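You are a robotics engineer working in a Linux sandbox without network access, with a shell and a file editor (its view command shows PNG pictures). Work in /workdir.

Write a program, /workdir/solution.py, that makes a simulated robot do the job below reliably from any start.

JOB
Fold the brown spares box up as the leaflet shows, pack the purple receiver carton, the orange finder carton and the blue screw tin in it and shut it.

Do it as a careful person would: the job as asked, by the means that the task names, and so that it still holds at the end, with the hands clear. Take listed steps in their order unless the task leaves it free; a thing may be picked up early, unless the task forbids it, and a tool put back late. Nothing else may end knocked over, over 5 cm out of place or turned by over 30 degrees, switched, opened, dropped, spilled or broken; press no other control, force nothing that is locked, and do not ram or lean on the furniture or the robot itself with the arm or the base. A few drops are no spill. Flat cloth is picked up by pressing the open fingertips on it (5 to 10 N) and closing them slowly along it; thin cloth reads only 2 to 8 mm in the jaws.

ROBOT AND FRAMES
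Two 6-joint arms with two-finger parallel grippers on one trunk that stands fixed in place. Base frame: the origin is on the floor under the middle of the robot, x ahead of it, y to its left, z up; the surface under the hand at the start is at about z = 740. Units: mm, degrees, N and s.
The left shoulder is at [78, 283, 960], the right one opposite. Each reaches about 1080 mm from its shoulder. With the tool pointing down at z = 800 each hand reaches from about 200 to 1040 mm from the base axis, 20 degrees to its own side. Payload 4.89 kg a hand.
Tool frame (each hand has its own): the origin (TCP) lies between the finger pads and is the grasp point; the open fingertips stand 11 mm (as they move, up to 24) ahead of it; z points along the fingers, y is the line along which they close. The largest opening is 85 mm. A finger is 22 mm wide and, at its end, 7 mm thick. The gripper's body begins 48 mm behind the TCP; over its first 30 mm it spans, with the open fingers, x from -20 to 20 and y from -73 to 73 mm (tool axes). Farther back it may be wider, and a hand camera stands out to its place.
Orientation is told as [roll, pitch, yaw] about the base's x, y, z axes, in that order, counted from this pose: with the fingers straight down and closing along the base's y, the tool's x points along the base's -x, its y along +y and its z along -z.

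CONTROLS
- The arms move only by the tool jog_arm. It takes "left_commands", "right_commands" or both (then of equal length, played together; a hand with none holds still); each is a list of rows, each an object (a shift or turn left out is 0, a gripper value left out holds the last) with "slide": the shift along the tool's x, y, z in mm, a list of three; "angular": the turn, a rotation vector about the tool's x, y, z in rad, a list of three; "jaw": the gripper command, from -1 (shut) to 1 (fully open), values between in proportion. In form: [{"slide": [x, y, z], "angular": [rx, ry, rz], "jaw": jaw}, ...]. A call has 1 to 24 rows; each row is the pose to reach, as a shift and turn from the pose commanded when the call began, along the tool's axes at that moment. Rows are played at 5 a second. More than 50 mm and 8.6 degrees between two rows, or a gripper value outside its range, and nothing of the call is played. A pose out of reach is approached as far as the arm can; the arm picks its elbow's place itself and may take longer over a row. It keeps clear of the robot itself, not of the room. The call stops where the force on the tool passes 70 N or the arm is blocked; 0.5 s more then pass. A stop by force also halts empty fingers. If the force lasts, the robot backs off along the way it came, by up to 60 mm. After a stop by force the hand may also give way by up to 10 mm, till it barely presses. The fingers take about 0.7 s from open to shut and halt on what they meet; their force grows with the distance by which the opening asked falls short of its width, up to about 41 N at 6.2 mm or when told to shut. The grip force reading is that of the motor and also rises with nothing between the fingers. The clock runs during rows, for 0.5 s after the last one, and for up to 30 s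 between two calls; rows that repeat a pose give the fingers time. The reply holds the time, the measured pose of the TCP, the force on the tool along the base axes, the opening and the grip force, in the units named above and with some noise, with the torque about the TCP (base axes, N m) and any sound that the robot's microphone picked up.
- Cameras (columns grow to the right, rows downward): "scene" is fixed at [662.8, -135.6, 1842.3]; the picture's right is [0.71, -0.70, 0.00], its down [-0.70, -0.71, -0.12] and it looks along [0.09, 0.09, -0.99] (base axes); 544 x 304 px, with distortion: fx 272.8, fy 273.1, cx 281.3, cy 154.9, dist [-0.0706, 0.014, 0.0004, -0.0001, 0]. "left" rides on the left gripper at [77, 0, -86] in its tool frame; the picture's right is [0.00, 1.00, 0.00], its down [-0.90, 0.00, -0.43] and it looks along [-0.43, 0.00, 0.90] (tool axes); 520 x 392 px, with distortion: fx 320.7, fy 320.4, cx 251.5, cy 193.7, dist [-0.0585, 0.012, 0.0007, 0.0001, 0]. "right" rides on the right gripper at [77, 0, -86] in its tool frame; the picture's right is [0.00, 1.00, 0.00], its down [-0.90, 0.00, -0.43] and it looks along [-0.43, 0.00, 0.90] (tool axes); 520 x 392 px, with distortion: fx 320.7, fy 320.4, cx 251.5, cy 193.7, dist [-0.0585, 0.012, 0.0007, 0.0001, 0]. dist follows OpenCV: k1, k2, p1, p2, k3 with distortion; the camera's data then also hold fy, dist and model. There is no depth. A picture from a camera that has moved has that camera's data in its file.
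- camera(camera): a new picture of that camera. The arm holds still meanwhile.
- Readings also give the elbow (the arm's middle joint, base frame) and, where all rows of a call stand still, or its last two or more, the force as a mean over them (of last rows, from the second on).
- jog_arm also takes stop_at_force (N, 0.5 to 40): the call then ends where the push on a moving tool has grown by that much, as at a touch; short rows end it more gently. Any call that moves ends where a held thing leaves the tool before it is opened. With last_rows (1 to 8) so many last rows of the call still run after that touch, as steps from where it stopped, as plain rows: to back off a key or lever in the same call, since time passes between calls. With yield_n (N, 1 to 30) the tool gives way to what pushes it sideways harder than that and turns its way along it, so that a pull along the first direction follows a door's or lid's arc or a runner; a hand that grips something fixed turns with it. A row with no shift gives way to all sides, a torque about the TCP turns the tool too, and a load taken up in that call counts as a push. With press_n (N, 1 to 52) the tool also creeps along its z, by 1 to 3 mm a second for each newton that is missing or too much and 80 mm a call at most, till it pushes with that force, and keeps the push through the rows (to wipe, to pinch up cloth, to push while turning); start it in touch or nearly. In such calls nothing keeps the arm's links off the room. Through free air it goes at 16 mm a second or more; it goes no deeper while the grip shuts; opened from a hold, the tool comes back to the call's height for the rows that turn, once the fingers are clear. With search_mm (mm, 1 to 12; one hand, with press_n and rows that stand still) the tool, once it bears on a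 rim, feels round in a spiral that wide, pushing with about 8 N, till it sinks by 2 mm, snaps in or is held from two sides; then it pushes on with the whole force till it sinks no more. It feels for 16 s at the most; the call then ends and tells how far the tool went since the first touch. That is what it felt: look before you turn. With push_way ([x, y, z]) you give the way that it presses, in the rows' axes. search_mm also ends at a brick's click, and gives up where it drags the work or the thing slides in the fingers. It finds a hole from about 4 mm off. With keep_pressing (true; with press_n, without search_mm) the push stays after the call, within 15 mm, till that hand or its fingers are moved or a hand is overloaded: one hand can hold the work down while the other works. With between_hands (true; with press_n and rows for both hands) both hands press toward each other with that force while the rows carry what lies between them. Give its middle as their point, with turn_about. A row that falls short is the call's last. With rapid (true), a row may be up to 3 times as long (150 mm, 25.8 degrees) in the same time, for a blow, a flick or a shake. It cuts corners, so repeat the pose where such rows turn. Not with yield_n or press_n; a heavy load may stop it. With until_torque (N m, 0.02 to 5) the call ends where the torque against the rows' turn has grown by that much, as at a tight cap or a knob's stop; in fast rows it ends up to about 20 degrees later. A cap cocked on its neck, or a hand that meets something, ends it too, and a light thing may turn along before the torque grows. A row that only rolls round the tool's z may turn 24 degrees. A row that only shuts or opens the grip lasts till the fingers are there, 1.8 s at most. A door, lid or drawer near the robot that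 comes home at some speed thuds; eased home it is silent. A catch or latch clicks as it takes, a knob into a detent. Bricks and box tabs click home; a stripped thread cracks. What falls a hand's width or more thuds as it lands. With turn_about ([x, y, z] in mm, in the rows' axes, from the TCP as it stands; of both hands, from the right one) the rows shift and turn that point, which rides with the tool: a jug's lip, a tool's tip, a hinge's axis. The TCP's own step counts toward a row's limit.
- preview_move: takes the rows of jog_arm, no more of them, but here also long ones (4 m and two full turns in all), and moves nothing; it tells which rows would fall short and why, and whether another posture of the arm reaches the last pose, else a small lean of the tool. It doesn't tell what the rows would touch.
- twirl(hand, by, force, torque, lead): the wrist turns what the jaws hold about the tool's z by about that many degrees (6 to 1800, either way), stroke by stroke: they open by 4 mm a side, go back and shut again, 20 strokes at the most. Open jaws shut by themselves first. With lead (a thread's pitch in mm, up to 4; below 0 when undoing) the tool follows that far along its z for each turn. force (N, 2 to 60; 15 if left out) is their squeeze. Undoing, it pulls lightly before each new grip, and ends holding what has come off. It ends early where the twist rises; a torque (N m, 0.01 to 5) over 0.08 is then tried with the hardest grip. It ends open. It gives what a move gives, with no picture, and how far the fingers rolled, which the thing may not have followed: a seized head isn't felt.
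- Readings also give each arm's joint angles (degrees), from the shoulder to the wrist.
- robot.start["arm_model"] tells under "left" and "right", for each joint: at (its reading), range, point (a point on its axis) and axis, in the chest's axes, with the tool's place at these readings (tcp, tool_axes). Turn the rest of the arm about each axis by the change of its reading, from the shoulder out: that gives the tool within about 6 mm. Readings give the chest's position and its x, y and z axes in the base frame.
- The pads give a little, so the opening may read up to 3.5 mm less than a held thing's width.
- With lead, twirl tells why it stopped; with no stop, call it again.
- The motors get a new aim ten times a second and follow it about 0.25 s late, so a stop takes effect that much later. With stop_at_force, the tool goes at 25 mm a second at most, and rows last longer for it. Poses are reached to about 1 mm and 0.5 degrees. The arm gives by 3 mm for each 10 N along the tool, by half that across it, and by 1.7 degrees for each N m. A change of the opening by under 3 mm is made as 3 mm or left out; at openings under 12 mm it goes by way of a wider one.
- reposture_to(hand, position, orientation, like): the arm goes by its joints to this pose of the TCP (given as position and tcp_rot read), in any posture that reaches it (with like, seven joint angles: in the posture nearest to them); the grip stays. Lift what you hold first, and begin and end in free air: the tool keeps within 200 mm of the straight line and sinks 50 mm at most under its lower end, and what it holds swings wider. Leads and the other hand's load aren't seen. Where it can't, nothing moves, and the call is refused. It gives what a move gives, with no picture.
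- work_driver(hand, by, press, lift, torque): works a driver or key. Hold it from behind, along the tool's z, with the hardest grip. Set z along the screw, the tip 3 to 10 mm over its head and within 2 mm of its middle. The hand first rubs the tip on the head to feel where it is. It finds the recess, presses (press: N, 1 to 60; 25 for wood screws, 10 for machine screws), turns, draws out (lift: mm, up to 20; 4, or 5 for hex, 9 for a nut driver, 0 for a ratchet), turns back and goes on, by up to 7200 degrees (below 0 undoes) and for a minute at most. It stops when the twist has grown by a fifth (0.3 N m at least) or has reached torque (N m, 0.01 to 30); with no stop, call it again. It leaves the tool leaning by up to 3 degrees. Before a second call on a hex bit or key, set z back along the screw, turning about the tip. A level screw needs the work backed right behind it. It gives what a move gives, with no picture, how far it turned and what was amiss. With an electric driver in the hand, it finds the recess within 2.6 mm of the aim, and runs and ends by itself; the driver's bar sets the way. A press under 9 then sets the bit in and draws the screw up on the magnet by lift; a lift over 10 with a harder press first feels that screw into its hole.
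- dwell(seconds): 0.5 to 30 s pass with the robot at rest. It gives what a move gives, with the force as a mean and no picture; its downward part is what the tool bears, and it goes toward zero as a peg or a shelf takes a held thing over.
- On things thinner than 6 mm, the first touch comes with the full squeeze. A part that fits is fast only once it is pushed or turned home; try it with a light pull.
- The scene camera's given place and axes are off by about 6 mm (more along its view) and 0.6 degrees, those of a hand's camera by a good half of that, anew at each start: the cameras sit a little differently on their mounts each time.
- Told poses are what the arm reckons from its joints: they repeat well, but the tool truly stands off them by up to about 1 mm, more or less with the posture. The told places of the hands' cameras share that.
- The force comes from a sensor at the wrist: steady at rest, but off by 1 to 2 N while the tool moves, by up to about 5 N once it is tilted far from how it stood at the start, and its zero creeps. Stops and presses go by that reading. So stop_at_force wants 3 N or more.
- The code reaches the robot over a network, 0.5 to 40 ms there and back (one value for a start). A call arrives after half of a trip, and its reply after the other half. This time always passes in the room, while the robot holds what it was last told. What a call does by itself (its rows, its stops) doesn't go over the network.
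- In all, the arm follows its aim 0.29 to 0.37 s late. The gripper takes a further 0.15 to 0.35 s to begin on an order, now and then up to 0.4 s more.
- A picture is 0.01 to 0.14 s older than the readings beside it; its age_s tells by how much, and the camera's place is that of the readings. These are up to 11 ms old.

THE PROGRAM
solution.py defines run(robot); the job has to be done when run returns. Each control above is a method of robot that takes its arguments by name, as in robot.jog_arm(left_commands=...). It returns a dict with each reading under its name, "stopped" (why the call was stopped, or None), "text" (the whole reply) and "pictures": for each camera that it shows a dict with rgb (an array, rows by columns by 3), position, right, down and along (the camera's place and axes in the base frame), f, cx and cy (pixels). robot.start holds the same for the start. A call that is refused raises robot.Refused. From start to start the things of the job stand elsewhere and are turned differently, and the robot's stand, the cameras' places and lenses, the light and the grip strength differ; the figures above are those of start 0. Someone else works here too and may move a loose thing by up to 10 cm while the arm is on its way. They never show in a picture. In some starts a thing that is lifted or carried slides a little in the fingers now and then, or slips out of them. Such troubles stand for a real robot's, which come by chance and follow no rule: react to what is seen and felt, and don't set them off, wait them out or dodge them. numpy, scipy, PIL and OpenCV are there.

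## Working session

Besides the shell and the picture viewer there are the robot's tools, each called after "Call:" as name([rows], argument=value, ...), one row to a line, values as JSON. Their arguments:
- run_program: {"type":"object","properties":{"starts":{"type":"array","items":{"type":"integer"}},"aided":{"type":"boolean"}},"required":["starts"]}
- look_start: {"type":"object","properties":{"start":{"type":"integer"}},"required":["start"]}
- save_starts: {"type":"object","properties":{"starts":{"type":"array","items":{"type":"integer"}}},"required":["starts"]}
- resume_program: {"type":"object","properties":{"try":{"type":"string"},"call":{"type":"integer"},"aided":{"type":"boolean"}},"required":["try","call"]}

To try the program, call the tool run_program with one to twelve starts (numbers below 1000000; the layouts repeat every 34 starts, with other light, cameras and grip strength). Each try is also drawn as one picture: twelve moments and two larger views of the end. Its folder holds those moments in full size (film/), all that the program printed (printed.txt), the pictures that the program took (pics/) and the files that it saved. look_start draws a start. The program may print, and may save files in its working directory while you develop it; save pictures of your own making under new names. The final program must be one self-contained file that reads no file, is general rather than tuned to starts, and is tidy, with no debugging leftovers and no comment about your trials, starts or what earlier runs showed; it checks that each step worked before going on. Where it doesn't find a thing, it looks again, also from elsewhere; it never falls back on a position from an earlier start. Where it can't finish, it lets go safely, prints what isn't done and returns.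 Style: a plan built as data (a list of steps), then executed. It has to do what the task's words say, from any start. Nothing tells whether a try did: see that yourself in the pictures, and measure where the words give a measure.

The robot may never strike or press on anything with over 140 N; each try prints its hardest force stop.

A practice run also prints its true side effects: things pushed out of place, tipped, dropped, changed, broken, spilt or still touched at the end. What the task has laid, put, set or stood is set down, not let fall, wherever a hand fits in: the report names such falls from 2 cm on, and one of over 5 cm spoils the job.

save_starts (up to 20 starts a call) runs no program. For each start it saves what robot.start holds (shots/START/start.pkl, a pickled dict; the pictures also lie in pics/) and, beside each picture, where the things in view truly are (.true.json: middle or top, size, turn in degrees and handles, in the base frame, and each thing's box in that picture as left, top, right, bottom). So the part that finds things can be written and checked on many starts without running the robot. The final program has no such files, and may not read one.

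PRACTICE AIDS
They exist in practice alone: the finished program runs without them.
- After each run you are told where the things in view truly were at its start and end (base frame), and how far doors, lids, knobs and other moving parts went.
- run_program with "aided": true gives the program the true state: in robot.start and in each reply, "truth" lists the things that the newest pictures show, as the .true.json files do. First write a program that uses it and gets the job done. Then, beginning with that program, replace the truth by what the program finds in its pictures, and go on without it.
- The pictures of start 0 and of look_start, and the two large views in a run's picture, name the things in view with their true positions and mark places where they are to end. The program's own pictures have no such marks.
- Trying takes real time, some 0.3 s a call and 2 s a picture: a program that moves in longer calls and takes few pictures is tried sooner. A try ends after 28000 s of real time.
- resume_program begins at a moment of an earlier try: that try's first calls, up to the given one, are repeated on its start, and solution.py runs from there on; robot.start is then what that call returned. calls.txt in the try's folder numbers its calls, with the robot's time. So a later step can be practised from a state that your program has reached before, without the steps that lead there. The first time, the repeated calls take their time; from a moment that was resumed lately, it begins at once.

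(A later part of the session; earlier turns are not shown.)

View /workdir/runs/051_start19/film.png

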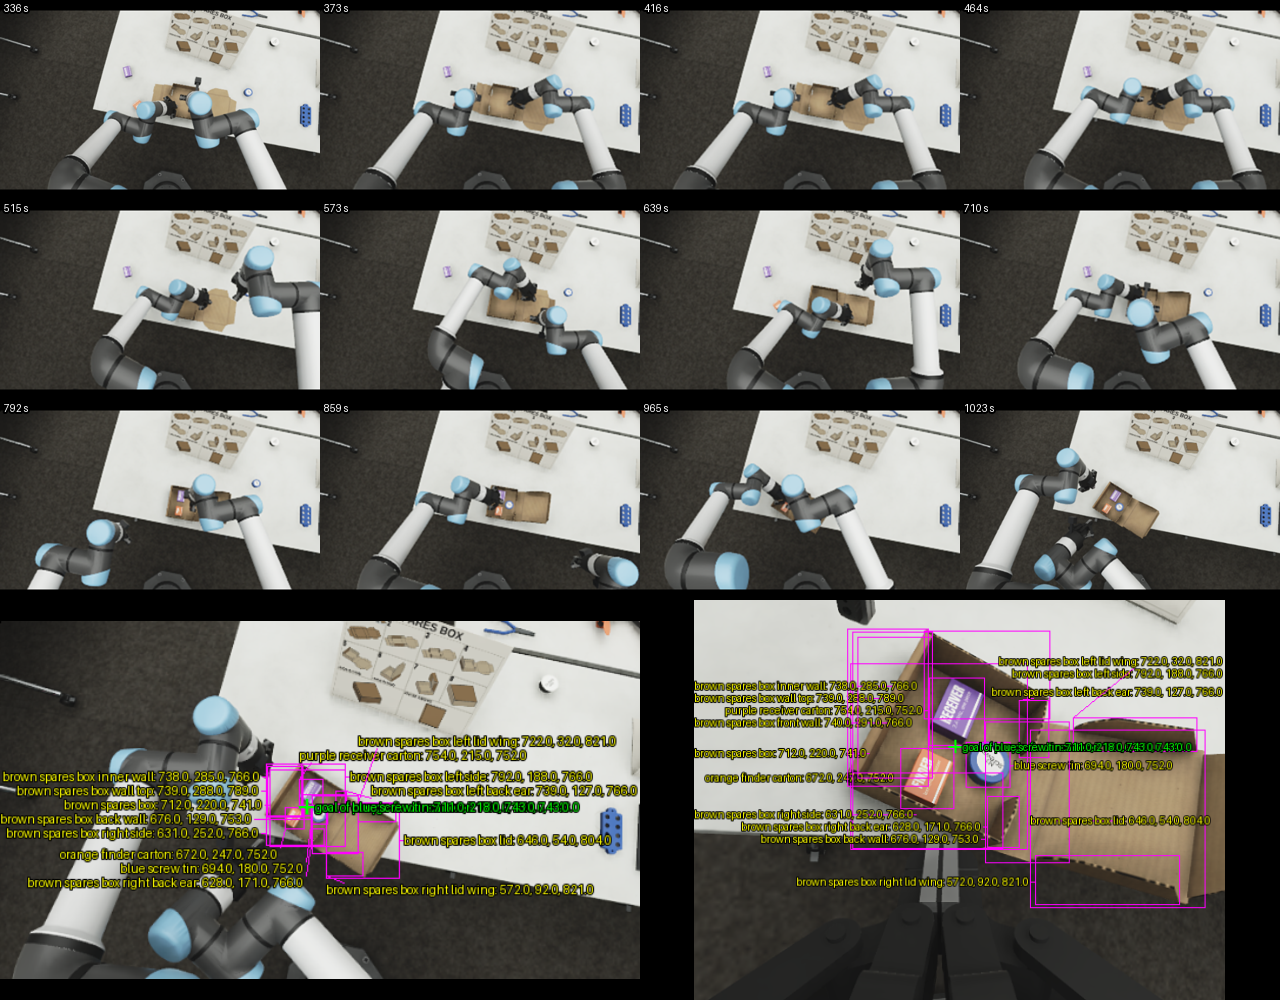

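```bash
cd /workdir; awk '($1>=372 && $1<=389)' runs/051_start19/trace.txt | cut -c1-200; for d in runs/03[5-9]* runs/040*; do echo $d; grep -vE "^ +!" $d/printed.txt | cut -c1-170 | tail -22 | head -12; done | tail -42
```

```text
372 655s L0 tip[-31.4   8.7  10.2] F[ 3.1  0.7 47.6] op0.0/14 R16 tip[ 81.7 238.5  73.8] F[0.3 0.9 1.2] op30.0/0  
373 656s L0 tip[-31.4   8.7  10.2] F[ 3.4  0.6 48. ] op0.0/14 R4 tip[ 81.7 203.3  13.1] F[0.5 1.1 0.7] op30.0/0  
374 658s L0 tip[-31.4   8.7  10.2] F[ 3.1  0.5 47.7] op0.0/14 R4 tip[ 81.3 203.5  13.3] F[ 0.5 -0.8  1.7] op2.9/19  rw=90
375 662s L0 tip[-31.4   8.6  10.2] F[ 4.   1.1 50. ] op0.0/14 R13 tip[ 81.3 108.3 125.8] F[-3.1  1.1 -2.9] op2.9/19  back=67 inner=88 lbe=88 ls=89 lid=4 rw=89 top=91
376 672s L0 tip[-31.4   8.6  10.2] F[ 3.8  0.3 49.9] op0.0/14 R0 tip[ 81.5 108.2 125.7] F[-2.7  1.1 -1.8] op2.9/19 secon=10  
377 674s L0 tip[-31.5   8.5  10.2] F[ 3.5 -0.8 50.1] op0.0/14 R6 tip[ 81.4 168.5  90. ] F[-2.1 -1.3  0. ] op3.2/19  back=35 lbe=85 rw=90
378 676s L0 tip[-31.5   8.5  10.2] F[ 3.5  0.4 49.7] op0.0/15 R4 tip[ 81.2 169.3  89.3] F[-0.5 -0.4 -0.4] op30.0/0  back=29 lbe=83 lid=0
379 677s L0 tip[-31.5   8.5  10.2] F[ 3.7  0.4 49.5] op0.0/14 R2 tip[ 81.9 160.2 158.5] F[-0.4  0.  -0.5] op30.0/0  rbe=84 rs=89
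380 681s L0 tip[-31.6   8.5  10.2] F[ 3.2  0.1 49.7] op0.0/14 R13 tip[ 48.3  71.8 254.9] F[-0.4 -0.3  0. ] op0.0/19  
381 682s L0 tip[-31.6   8.5  10.2] F[ 3.3  0.3 49.7] op0.0/14 R1 tip[ 48.3  71.8 254.9] F[-0.4 -0.1 -0.1] op0.0/19  
383 688s L0 tip[-31.6   8.8  10.2] F[ 3.3  0.2 50.1] op0.0/14 R24 tip[ -0.4 266.  179.2] F[ 0.3  0.3 -0.4] op0.0/19  
384 689s L0 tip[-31.6   8.8  10.2] F[ 3.2  0.3 50.1] op0.0/14 R2 tip[ -0.7 266.  104.2] F[-0.1 -0.1  0.2] op0.0/19  
385 692s L0 tip[-31.6   8.8  10.2] F[ 3.1  0.5 50. ] op0.0/14 R12 tip[  0.3  87.6 162.3] F[-0.4  0.8  0. ] op0.0/14  back=84 lbe=89 lid=8
386 698s L0 tip[-31.7   8.7  10.2] F[ 2.7  0.2 49.5] op0.0/14 R0 tip[  0.2  88.1 162.3] F[-0.3  1.1  0.1] op0.0/14 secon=6  
387 702s L0 tip[-31.7   8.7  10.2] F[ 2.1  0.1 49. ] op0.0/14 R12 tip[ -0.4 266.3 104.1] F[-0.3  0.4 -0.1] op0.0/19  back=37 lbe=85 lid=0
388 707s L0 tip[-31.8   8.7  10.2] F[ 2.3  0.6 49.4] op0.0/14 R24 tip[ 48.1   1.5 235.3] F[-0.3 -0.2  0. ] op0.0/19  rbe=85
389 708s L0 tip[-31.8   8.7  10.2] F[ 2.3  0.3 49.4] op0.0/14 R1 tip[ 48.2   1.6 235.2] F[-0.4 -0.5 -0.1] op0.0/19  
down [28,475s] tip [ -0.4  -4.2 114.9] F [0.1 1.  1. ] box [ 1.1 -3. ] 0 op 0.0/14 back=90 flap=103 lw=101 lid=54 rw=90 
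down [29,476s] tip [ -0.4  -9.5 107.2] F [-0.   0.7  1.4] box [ 0.1 -4. ] 0 op 0.0/13 back=90 flap=103 lw=101 lid=58 rw=90 
down [30,477s] tip [ -0.4 -14.8  98.8] F [0.1 0.4 0.8] box [ 0.2 -5. ] 0 op 0.0/14 back=90 flap=103 lw=101 lid=63 rw=90 
runs/038_start19
lift [35,414s] tip [ -0.7 267.2  39.3] F [ 4.1 -1.6 17.9] box [-1. -0.] 0 op 0.0/14 flap=107 lw=101 rw=5 
back [36,416s] tip [  0.  307.5  80.3] F [ 0.1  0.2 -0.3] box [-1. -0.] 0 op 0.0/18 flap=54 lw=101 rw=5 
(1, 10, 60, 1) right
lift [46,436s] tip [ 81.4 130.9 120. ] F [-0.8 -1.  -1.8] box [0. 0.] 0 op 0.0/20 flap=54 lw=101 rw=5 
back [47,438s] tip [ 81.2 172.4  89.1] F [-0.6 -0.6 -0.9] box [0. 0.] 0 op 0.0/20 flap=54 lw=101 rw=5 
off [49,441s] tip [ 81.4 141.2 151.4] F [-0.4 -0.7 -1.2] box [0. 0.] 0 op 30.0/0 flap=54 lw=101 rw=5 
RESUME HERE 50
spin 84.5194358699668 67.81767790669244
Traceback (most recent call last):
runs/039_start19
lift [53,440s] tip [ 83.  131.6 121.1] F [-1.2  1.3 -1.9] box [0. 0.] 0 op 3.2/19 back=53 flap=54 lw=101 lid=6 rw=90 tilt1
back [54,442s] tip [ 82.2 171.7  89.4] F [-1.8 -0.7 -1.4] box [0. 0.] 0 op 3.2/19 back=34 flap=54 lw=101 lid=3 rw=90 
off [56,445s] tip [ 82.8 140.8 151.8] F [-0.6 -0.6 -1.5] box [0. 0.] 0 op 30.0/0 back=14 flap=54 lw=101 lid=-1 rw=90 
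RESUME HERE 57
spin 83.46920423268855 66.64139024342089
Traceback (most recent call last):
  File "solution.py", line 771, in run
    do(b, hand, s[1:19], 'over')
runs/040_start19
over [5,453s] tip [ -0.5  60.3 159.2] F [-0.1  1.7  0.5] box [-1.  -0.1] 0 op 0.0/14 back=90 flap=54 lw=101 lid=14 rw=90 
over [6,454s] tip [ -1.   24.7 141.7] F [0.5 1.4 1. ] box [-1.  -0.1] 0 op 0.0/14 back=90 flap=54 lw=101 lid=34 rw=90 
over [7,456s] tip [ -1.1   8.5 128.8] F [0.8 1.7 1.1] box [-1.  -0.1] 0 op 0.0/14 back=90 flap=54 lw=101 lid=44 rw=90 
down [10,461s] tip [ -1.  -19.2  85.9] F [0.  1.1 2.3] box [-0.7 -6. ] 0 op 0.0/14 back=90 flap=54 lw=101 lid=68 rw=90 
RESUME2 10
spin -90.87847655340241
take [13,464s] tip [  0.5 -86.9  79.5] F [ 0.3 -2.2  1.5] box [-0.1  1. ] 0 op 0.0/14 back=90 flap=54 lw=101 lid=70 rw=90 
behind [14,466s] tip [ -0.2 102.1  33.7] F [0.3 0.5 1.3] box [-0.1  2. ] 0 op 0.0/17 back=90 flap=55 lw=101 lid=70 rw=90 
stop [15,467s] tip [-0.1 89.3 34.5] F [0.3 2.1 1.2] box [-1.1  1.9] 0 op 0.0/14 back=90 flap=58 lw=101 lid=70 rw=90 
tuck [16,468s] tip [ -0.1 -82.6  78.5] F [-0.3 -2.7  1.6] box [-1.1  0.9] 0 op 0.0/14 back=89 flap=73 lw=101 lid=69 rw=90 
tuck [17,469s] tip [ -0.6 -77.4  76.6] F [ 0.1 -3.8  1. ] box [-1.  -0.1] 0 op 0.0/14 back=89 flap=87 lw=101 lid=70 rw=90 
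tuck [18,470s] tip [  0.4 -72.   74.6] F [ 0.2 -3.5  0.6] box [0. 0.] 0 op 0.0/15 back=88 flap=100 lw=101 lid=71 rw=90 
```

```bash
cd /workdir && wc -l src/*.py && cat src/10_geometry.py src/20_motion.py
```

```text
  280 src/10_geometry.py
  103 src/20_motion.py
  238 src/30_vision.py
  267 src/40_bench.py
  203 src/45_eyes.py
  563 src/60_steps.py
  120 src/70_plan.py
 1774 total
import collections
import contextlib
import functools
import itertools
import math

import cv2
import numpy as np
from scipy.optimize import least_squares
from scipy.spatial import ConvexHull, cKDTree
from scipy.spatial.distance import cdist
from scipy.spatial.transform import Rotation


class Trouble(Exception):
    """A step cannot be done or did not work."""


# ---------------------------------------------------------------- geometry

def vec(*values):
    return np.array(values, float)


EX, EY, UP = np.eye(3)
TABLE = 740.0
FINGERS_DOWN = np.diag([-1.0, 1.0, -1.0])


def sind(angle):
    return math.sin(math.radians(angle))


def cosd(angle):
    return math.cos(math.radians(angle))


def wrap(angle):
    return (angle + 180) % 360 - 180


def heading(v):
    return math.degrees(math.atan2(v[1], v[0]))


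def level(angle):
    """The horizontal unit vector with this heading."""
    return vec(cosd(angle), sind(angle), 0)


def norm(v):
    return math.sqrt(float(np.dot(v, v)))


def unit(v):
    return np.asarray(v, float) / norm(v)


def cross(a, b):
    return vec(a[1] * b[2] - a[2] * b[1], a[2] * b[0] - a[0] * b[2], a[0] * b[1] - a[1] * b[0])


def turn(axis, angle):
    x, y, z = unit(axis)
    k = np.array([[0, -z, y], [z, 0, -x], [-y, x, 0]])
    return np.eye(3) + sind(angle) * k + (1 - cosd(angle)) * k @ k


def tool_axes(z, x):
    """Tool axes with the fingers along z and the camera's side towards x."""
    z = unit(z)
    x = unit(x - z * np.dot(x, z))
    return np.column_stack([x, cross(z, x), z])


def leaning(x, towards=EX, lean=0.0):
    """Fingers down, then the wrist leant by some degrees towards a horizontal direction."""
    return turn(cross(UP, towards), lean) @ tool_axes(-UP, x)


class Frame:
    """A rigid placement: turns local points into the parent's."""

    def __init__(self, axes=np.eye(3), origin=np.zeros(3)):
        self.axes, self.origin = axes, np.asarray(origin, float)

    def __call__(self, points):
        return np.asarray(points, float) @ self.axes.T + self.origin

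    def local(self, points):
        return (np.asarray(points, float) - self.origin) @ self.axes

    def then(self, inner):
        return Frame(self.axes @ inner.axes, self(inner.origin))

    @property
    def yaw(self):
        return heading(self.axes[:, 0])


def place_of(state):
    """The frame of a thing that stands on the table."""
    return Frame(turn(UP, state['yaw']), (state['x'], state['y'], TABLE))


def apart(one, other):
    """About how far the parts of the box have moved between two places."""
    return math.hypot(one['x'] - other['x'], one['y'] - other['y']) + 2.5 * abs(wrap(one['yaw'] - other['yaw']))


# ---------------------------------------------------------------- the box
# Box frame: origin on the table under the middle of the floor panel, y towards the lid.

CARD = 3.0
SIDE_X, WALL_Y, EAR_Y, WING_X = 86.5, 76.5, 73.4, 81.8
WALL_H, SIDE_H = 48.0, 48.5
TOP_Y, INNER_Y, INNER_END = -124.5, -131.5, -177.0
LID_Y, FLAP_Y, FLAP_END, WING_END = 124.7, 267.8, 307.5, 121.8


def both_halves(half):
    return half + [(-x, y) for x, y in reversed(half)]


def make_panels():
    """name: (parent, point on the crease, folding axis, outline in the flat blank)"""
    panels = {
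        'floor': (None, (0, 0), EX, both_halves([(SIDE_X, -WALL_Y), (SIDE_X, WALL_Y)])),
        'front': ('floor', (0, -WALL_Y), -EX, both_halves([(88, TOP_Y), (88, -WALL_Y)])),
        'top': ('front', (0, TOP_Y), -EX, both_halves([(83.5, INNER_Y), (83.5, TOP_Y)])),
        'inner': ('top', (0, INNER_Y), -EX, both_halves(
            [(29.5, INNER_END), (31.5, -180), (63, -180), (65, INNER_END), (81.5, INNER_END), (83.5, INNER_Y)])),
        'back': ('floor', (0, WALL_Y), EX, both_halves([(SIDE_X, WALL_Y), (SIDE_X, LID_Y)])),
        'lid': ('back', (0, LID_Y), EX, both_halves([(WING_X, LID_Y), (WING_X, FLAP_Y)])),
        'flap': ('lid', (0, FLAP_Y), EX, both_halves([(77, FLAP_Y), (65, FLAP_END)])),
    }
    for s, side in ((1, 'right'), (-1, 'left')):
        halves = {
            'side': ('floor', (SIDE_X, 0), -s * EY,
                     [(SIDE_X, -EAR_Y), (135, -EAR_Y), (135, EAR_Y), (SIDE_X, EAR_Y)]),
            'front ear': (side + ' side', (111, -EAR_Y), -EX,
                          [(90, -EAR_Y), (90, -132.5), (123, -132.5), (133, -112), (133, -EAR_Y)]),
            'back ear': (side + ' side', (111, EAR_Y), EX,
                         [(90, EAR_Y), (133, EAR_Y), (133, 109), (123, 128.5), (90, 128.5)]),
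            'wing': ('lid', (WING_X, 196), -s * EY,
                     [(WING_X, 131), (89, 132.5), (98, 138), (107, 148), (115, 161), (WING_END, 176),
                      (WING_END, 246), (WING_X, 261)]),
        }
        for name, (parent, (x, y), axis, outline) in halves.items():
            panels[side + ' ' + name] = (parent, (s * x, y), axis, [(s * u, v) for u, v in outline])
    return panels


PANELS = make_panels()
NAMED_SIDE = {1: 'right', -1: 'left'}


def panel_frames(folds):
    """For each panel, the placement that takes its flat coordinates into the box frame."""
    frames = {}
    for name, (parent, (x, y), axis, _) in PANELS.items():
        crease, axes = vec(x, y, CARD / 2), turn(axis, folds.get(name, 0.0))
        own = Frame(axes, crease - axes @ crease)
        frames[name] = frames[parent].then(own) if parent else own
    return frames


def along_outline(outline, spacing):
    points = []
    for a, b in zip(np.array(outline, float), np.roll(outline, -1, 0)):
        count = max(1, round(norm(b - a) / spacing))
        points += [a + (b - a) * k / count for k in range(count)]
    return np.array(points)


def panel_points(outline, spacing=9):
    polygon = np.float32(outline)
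    low, high = polygon.min(0), polygon.max(0)
    grid = [(x, y) for x in np.arange(low[0], high[0], spacing) for y in np.arange(low[1], high[1], spacing)
            if cv2.pointPolygonTest(polygon, (float(x), float(y)), False) > 0]
    flat = np.vstack([along_outline(outline, spacing / 2), np.reshape(grid, (-1, 2))])
    return np.column_stack([flat, np.full(len(flat), CARD / 2)])


PANEL_POINTS = {name: panel_points(panel[3]) for name, panel in PANELS.items()}


def box_points(folds, names=PANELS):
    frames = panel_frames(folds)
    return np.vstack([frames[name](PANEL_POINTS[name]) for name in names])


# ---------------------------------------------------------------- the arms

HANDS = {'left': 1, 'right': -1}
OTHER = {'left': 'right', 'right': 'left'}
UPPER_ARM, FOREARM, WRIST_OFFSET, WRIST_LINK, TOOL_LENGTH = 425.0, 392.2, 134.0, 100.0, 242.0
FINGER_HALF_WIDTH, FINGER_THICK, SHUT_HALF_THICK, WIDEST = 11.0, 7.0, 5.7, 85.0
CAMERA_AT = vec(77, 0, -86)
LOAD_BALLS = np.array([(x, y, -6) for x in (-21, 0, 21) for y in (-12, 12)])


def tip_ahead(opening):
    """How far the fingertips stand ahead of the TCP."""
    swing = 37.6 - (WIDEST - opening) / 2
    return 11 + 0.9 * (math.sqrt(57.15 ** 2 - swing ** 2) - 43.04)


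class Pose:
    """A hand's pose, given by the point midway between its fingertips."""

    def __init__(self, tip, axes, opening=0.0):
        self.tip, self.axes, self.opening = np.asarray(tip, float), axes, opening

    @property
    def tcp(self):
        return self.tip - self.axes[:, 2] * tip_ahead(self.opening)

    def shifted(self, by):
        return Pose(self.tip + by, self.axes, self.opening)

    def at_height(self, z):
        return self.shifted(UP * (z - self.tip[2]))

    def opened(self, opening):
        return Pose(self.tip, self.axes, opening)

    def flipped(self):
        return Pose(self.tip, self.axes * vec(-1, -1, 1), self.opening)

    def placed(self, frame):
        return Pose(frame(self.tip), frame.axes @ self.axes, self.opening)


@functools.lru_cache(maxsize=None)
def hand_balls(opening):
    """Balls (x, y, z, radius) in the tool frame that cover the hand; the 12 of the pads come first."""
    tip, gap = tip_ahead(opening), opening / 2
    pads = [(x, s * (gap + 3.5), tip - back, 5.5) for s in (1, -1) for x in (-6, 6) for back in (5.5, 18, 31)]
    links = []
    for s in (1, -1):
        knuckle, root = vec(0, s * (gap + 16), tip - 50), vec(0, s * 54, -60 - opening * 0.28)
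        links += [(*(knuckle + (root - knuckle) * k), 14) for k in (0, 0.33, 0.67, 1)]
        links += [(x, s * (gap + 3), tip - 52, 10) for x in (-9, 9)]
    body = [(0, -16, -68, 22), (0, 16, -68, 22), (80, 0, -96, 21), (55, 0, -110, 12), (-48, 0, -100, 23)]
    body += [(0, 0, z, 44) for z in (-112, -145, -180, -220, -260)]
    return np.array(pads + links + body)


class Posture:
    """How an arm stands for a pose: its reserve of reach, its last joint, and balls that cover it."""

    def __init__(self, shoulder, pose):
        s = np.sign(shoulder[1])
        z = pose.axes[:, 2]
        wrist = pose.tcp - TOOL_LENGTH * z
        out = wrist - shoulder
        facing = heading(out) + s * math.degrees(math.asin(min(1, WRIST_OFFSET / norm(out[:2]))))
        ahead, aside = level(facing), level(facing + 90)
        self.link = unit(cross(z, aside))
        bend = wrist - WRIST_LINK * self.link
        end = bend + s * WRIST_OFFSET * aside
        span = norm(end - shoulder)
        self.reserve = min(UPPER_ARM + FOREARM - span, span - 230)
        self.spin = math.degrees(math.atan2(-z @ cross(self.link, -pose.axes[:, 0]), -self.link @ pose.axes[:, 0]))
        cosine = (UPPER_ARM ** 2 + span ** 2 - FOREARM ** 2) / (2 * UPPER_ARM * span)
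        rise = math.atan2(end[2] - shoulder[2], (end - shoulder) @ ahead) + math.acos(min(1, cosine))
        elbow = shoulder + UPPER_ARM * (math.cos(rise) * ahead + math.sin(rise) * UP)
        limbs = ((bend - 20 * self.link, wrist, 4, 44), (end + 22 * s * aside, bend, 5, 44), (end, elbow, 8, 46),
                 (elbow - 138 * s * aside, shoulder - 138 * s * aside, 6, 62))
        hand = hand_balls(round(pose.opening))
        self.centres = np.vstack([hand[:, :3] @ pose.axes.T + pose.tcp]
                                 + [a + np.outer(np.arange(n) / (n - 1), b - a) for a, b, n, _ in limbs])
        self.radii = np.concatenate([hand[:, 3]] + [np.full(n, r) for _, _, n, r in limbs])

    def possible(self, margin=0):
        return self.reserve > 6 + margin and abs(self.spin) < 166 - margin / 2

    def gap_to(self, centres, radii):
        return float((cdist(self.centres, centres) - radii - self.radii[:, None]).min())


# ---------------------------------------------------------------- moving

ROW_MM, ROW_DEGREES, ROWS_A_CALL = 45.0, 8.0, 24


def in_steps(start, goals, step=ROW_MM):
    """Poses along straight lines through the goals, no farther apart than a row may be."""
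    poses = []
    for goal in goals:
        twist = Rotation.from_matrix(start.axes.T @ goal.axes).as_rotvec()
        count = max(1, math.ceil(norm(goal.tip - start.tip) / step), math.ceil(norm(goal.tcp - start.tcp) / ROW_MM),
                    math.ceil(math.degrees(norm(twist)) / ROW_DEGREES))
        for k in np.arange(1, count + 1) / count:
            poses.append(Pose(start.tip + (goal.tip - start.tip) * k,
                              start.axes @ Rotation.from_rotvec(twist * k).as_matrix(),
                              start.opening + (goal.opening - start.opening) * k))
        start = goal
    return poses


class Arms:
    """Plays poses on the robot and keeps the latest readings."""

    def __init__(self, robot):
        self.robot, self.reply = robot, robot.start
        model, chest = robot.start['arm_model'], vec(*robot.start['chest position'])
        self.shoulder = {hand: chest + model[hand]['point'][0] for hand in HANDS}
        self.aim = {hand: self.measured(hand) for hand in HANDS}
        self.laden = {hand: False for hand in HANDS}

    def measured(self, hand):
        axes = Rotation.from_euler('xyz', self.reply[hand + '_tcp_rot'], degrees=True).as_matrix() @ FINGERS_DOWN
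        opening = min(WIDEST, max(0.0, self.reply[hand + '_opening']))
        return Pose(self.reply[hand + '_position'] + axes[:, 2] * tip_ahead(opening), axes, opening)

    def force(self, hand):
        return vec(*self.reply.get(hand + '_mean force', self.reply.get(hand + '_wrist_force')))

    def posture(self, hand, pose=None):
        return Posture(self.shoulder[hand], pose or self.aim[hand])

    def play(self, hand, poses, **options):
        """Plays the poses, one a row. Returns False if the hand was stopped on the way."""
        if min(pose.tip[2] for pose in poses) < TABLE - 25:
            raise Trouble('a planned pose lies under the table top')
        for first in range(0, len(poses), ROWS_A_CALL):
            start, rows = self.aim[hand], []
            for pose in poses[first:first + ROWS_A_CALL]:
                row = {'slide': (start.axes.T @ (pose.tcp - start.tcp)).tolist(),
                       'angular': Rotation.from_matrix(start.axes.T @ pose.axes).as_rotvec().tolist()}
                if not self.laden[hand]:
                    row['jaw'] = min(1.0, 2 * pose.opening / WIDEST - 1)
                rows.append(row)
            self.reply = self.robot.jog_arm(**{hand + '_commands': rows}, **options)
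            self.aim[hand] = pose
            if self.reply['stopped'] or 'out of reach' in self.reply['text']:
                self.resume_from_readings(hand)
                return False
        return True

    def resume_from_readings(self, hand):
        now, opening = self.measured(hand), self.aim[hand].opening
        self.aim[hand] = Pose(now.tcp + now.axes[:, 2] * tip_ahead(opening), now.axes, opening)

    def glide(self, hand, *goals, step=ROW_MM):
        if not self.play(hand, in_steps(self.aim[hand], goals, step)):
            raise Trouble(f'the {hand} hand was stopped on its way ({self.reply["stopped"] or "out of reach"})')

    def touch(self, hand, goal, force=4.0, step=4.0):
        """Moves towards the goal until the hand meets something; tells whether it did."""
        return not self.play(hand, in_steps(self.aim[hand], [goal], step), stop_at_force=force)

    def press(self, hand, force, goals=(), step=ROW_MM, keep=False):
        """Presses straight down, standing still or sliding through the goals."""
        here = self.aim[hand]
        poses = in_steps(here, goals, step) if goals else [here] * 8
        options = {'keep_pressing': True} if keep else {}
        return self.play(hand, poses, press_n=force, push_way=(here.axes.T @ -UP).tolist(), **options)

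    def lift_off(self, hand, by):
        """Ends a press by rising, and takes up the hand's pose anew."""
        self.play(hand, in_steps(self.aim[hand], [self.aim[hand].shifted(UP * by)], 15))
        self.resume_from_readings(hand)

    def wait(self, seconds):
        self.reply = self.robot.dwell(seconds=seconds)

    def swing(self, hand, start, goal):
        """Poses along a straight line that keep the last joint between its start and its goal."""
        spins = [self.posture(hand, pose).spin for pose in (start, goal)]
        tilt = math.degrees(norm(goal.axes[:, 2] - start.axes[:, 2]))
        count = max(1, math.ceil(norm(goal.tip - start.tip) / (ROW_MM - 3)),
                    math.ceil(math.hypot(spins[1] - spins[0], tilt) / (ROW_DEGREES - 1)))
        poses, x = [], start.axes[:, 0]
        for k in np.arange(1, count + 1) / count:
            z = unit(start.axes[:, 2] * (1 - k) + goal.axes[:, 2] * k)
            pose = Pose(start.tip * (1 - k) + goal.tip * k, tool_axes(z, x), start.opening * (1 - k) + goal.opening * k)
            pose.axes = turn(-z, spins[0] * (1 - k) + spins[1] * k - self.posture(hand, pose).spin) @ pose.axes
            poses.append(pose)
            x = pose.axes[:, 0]
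        return poses
```

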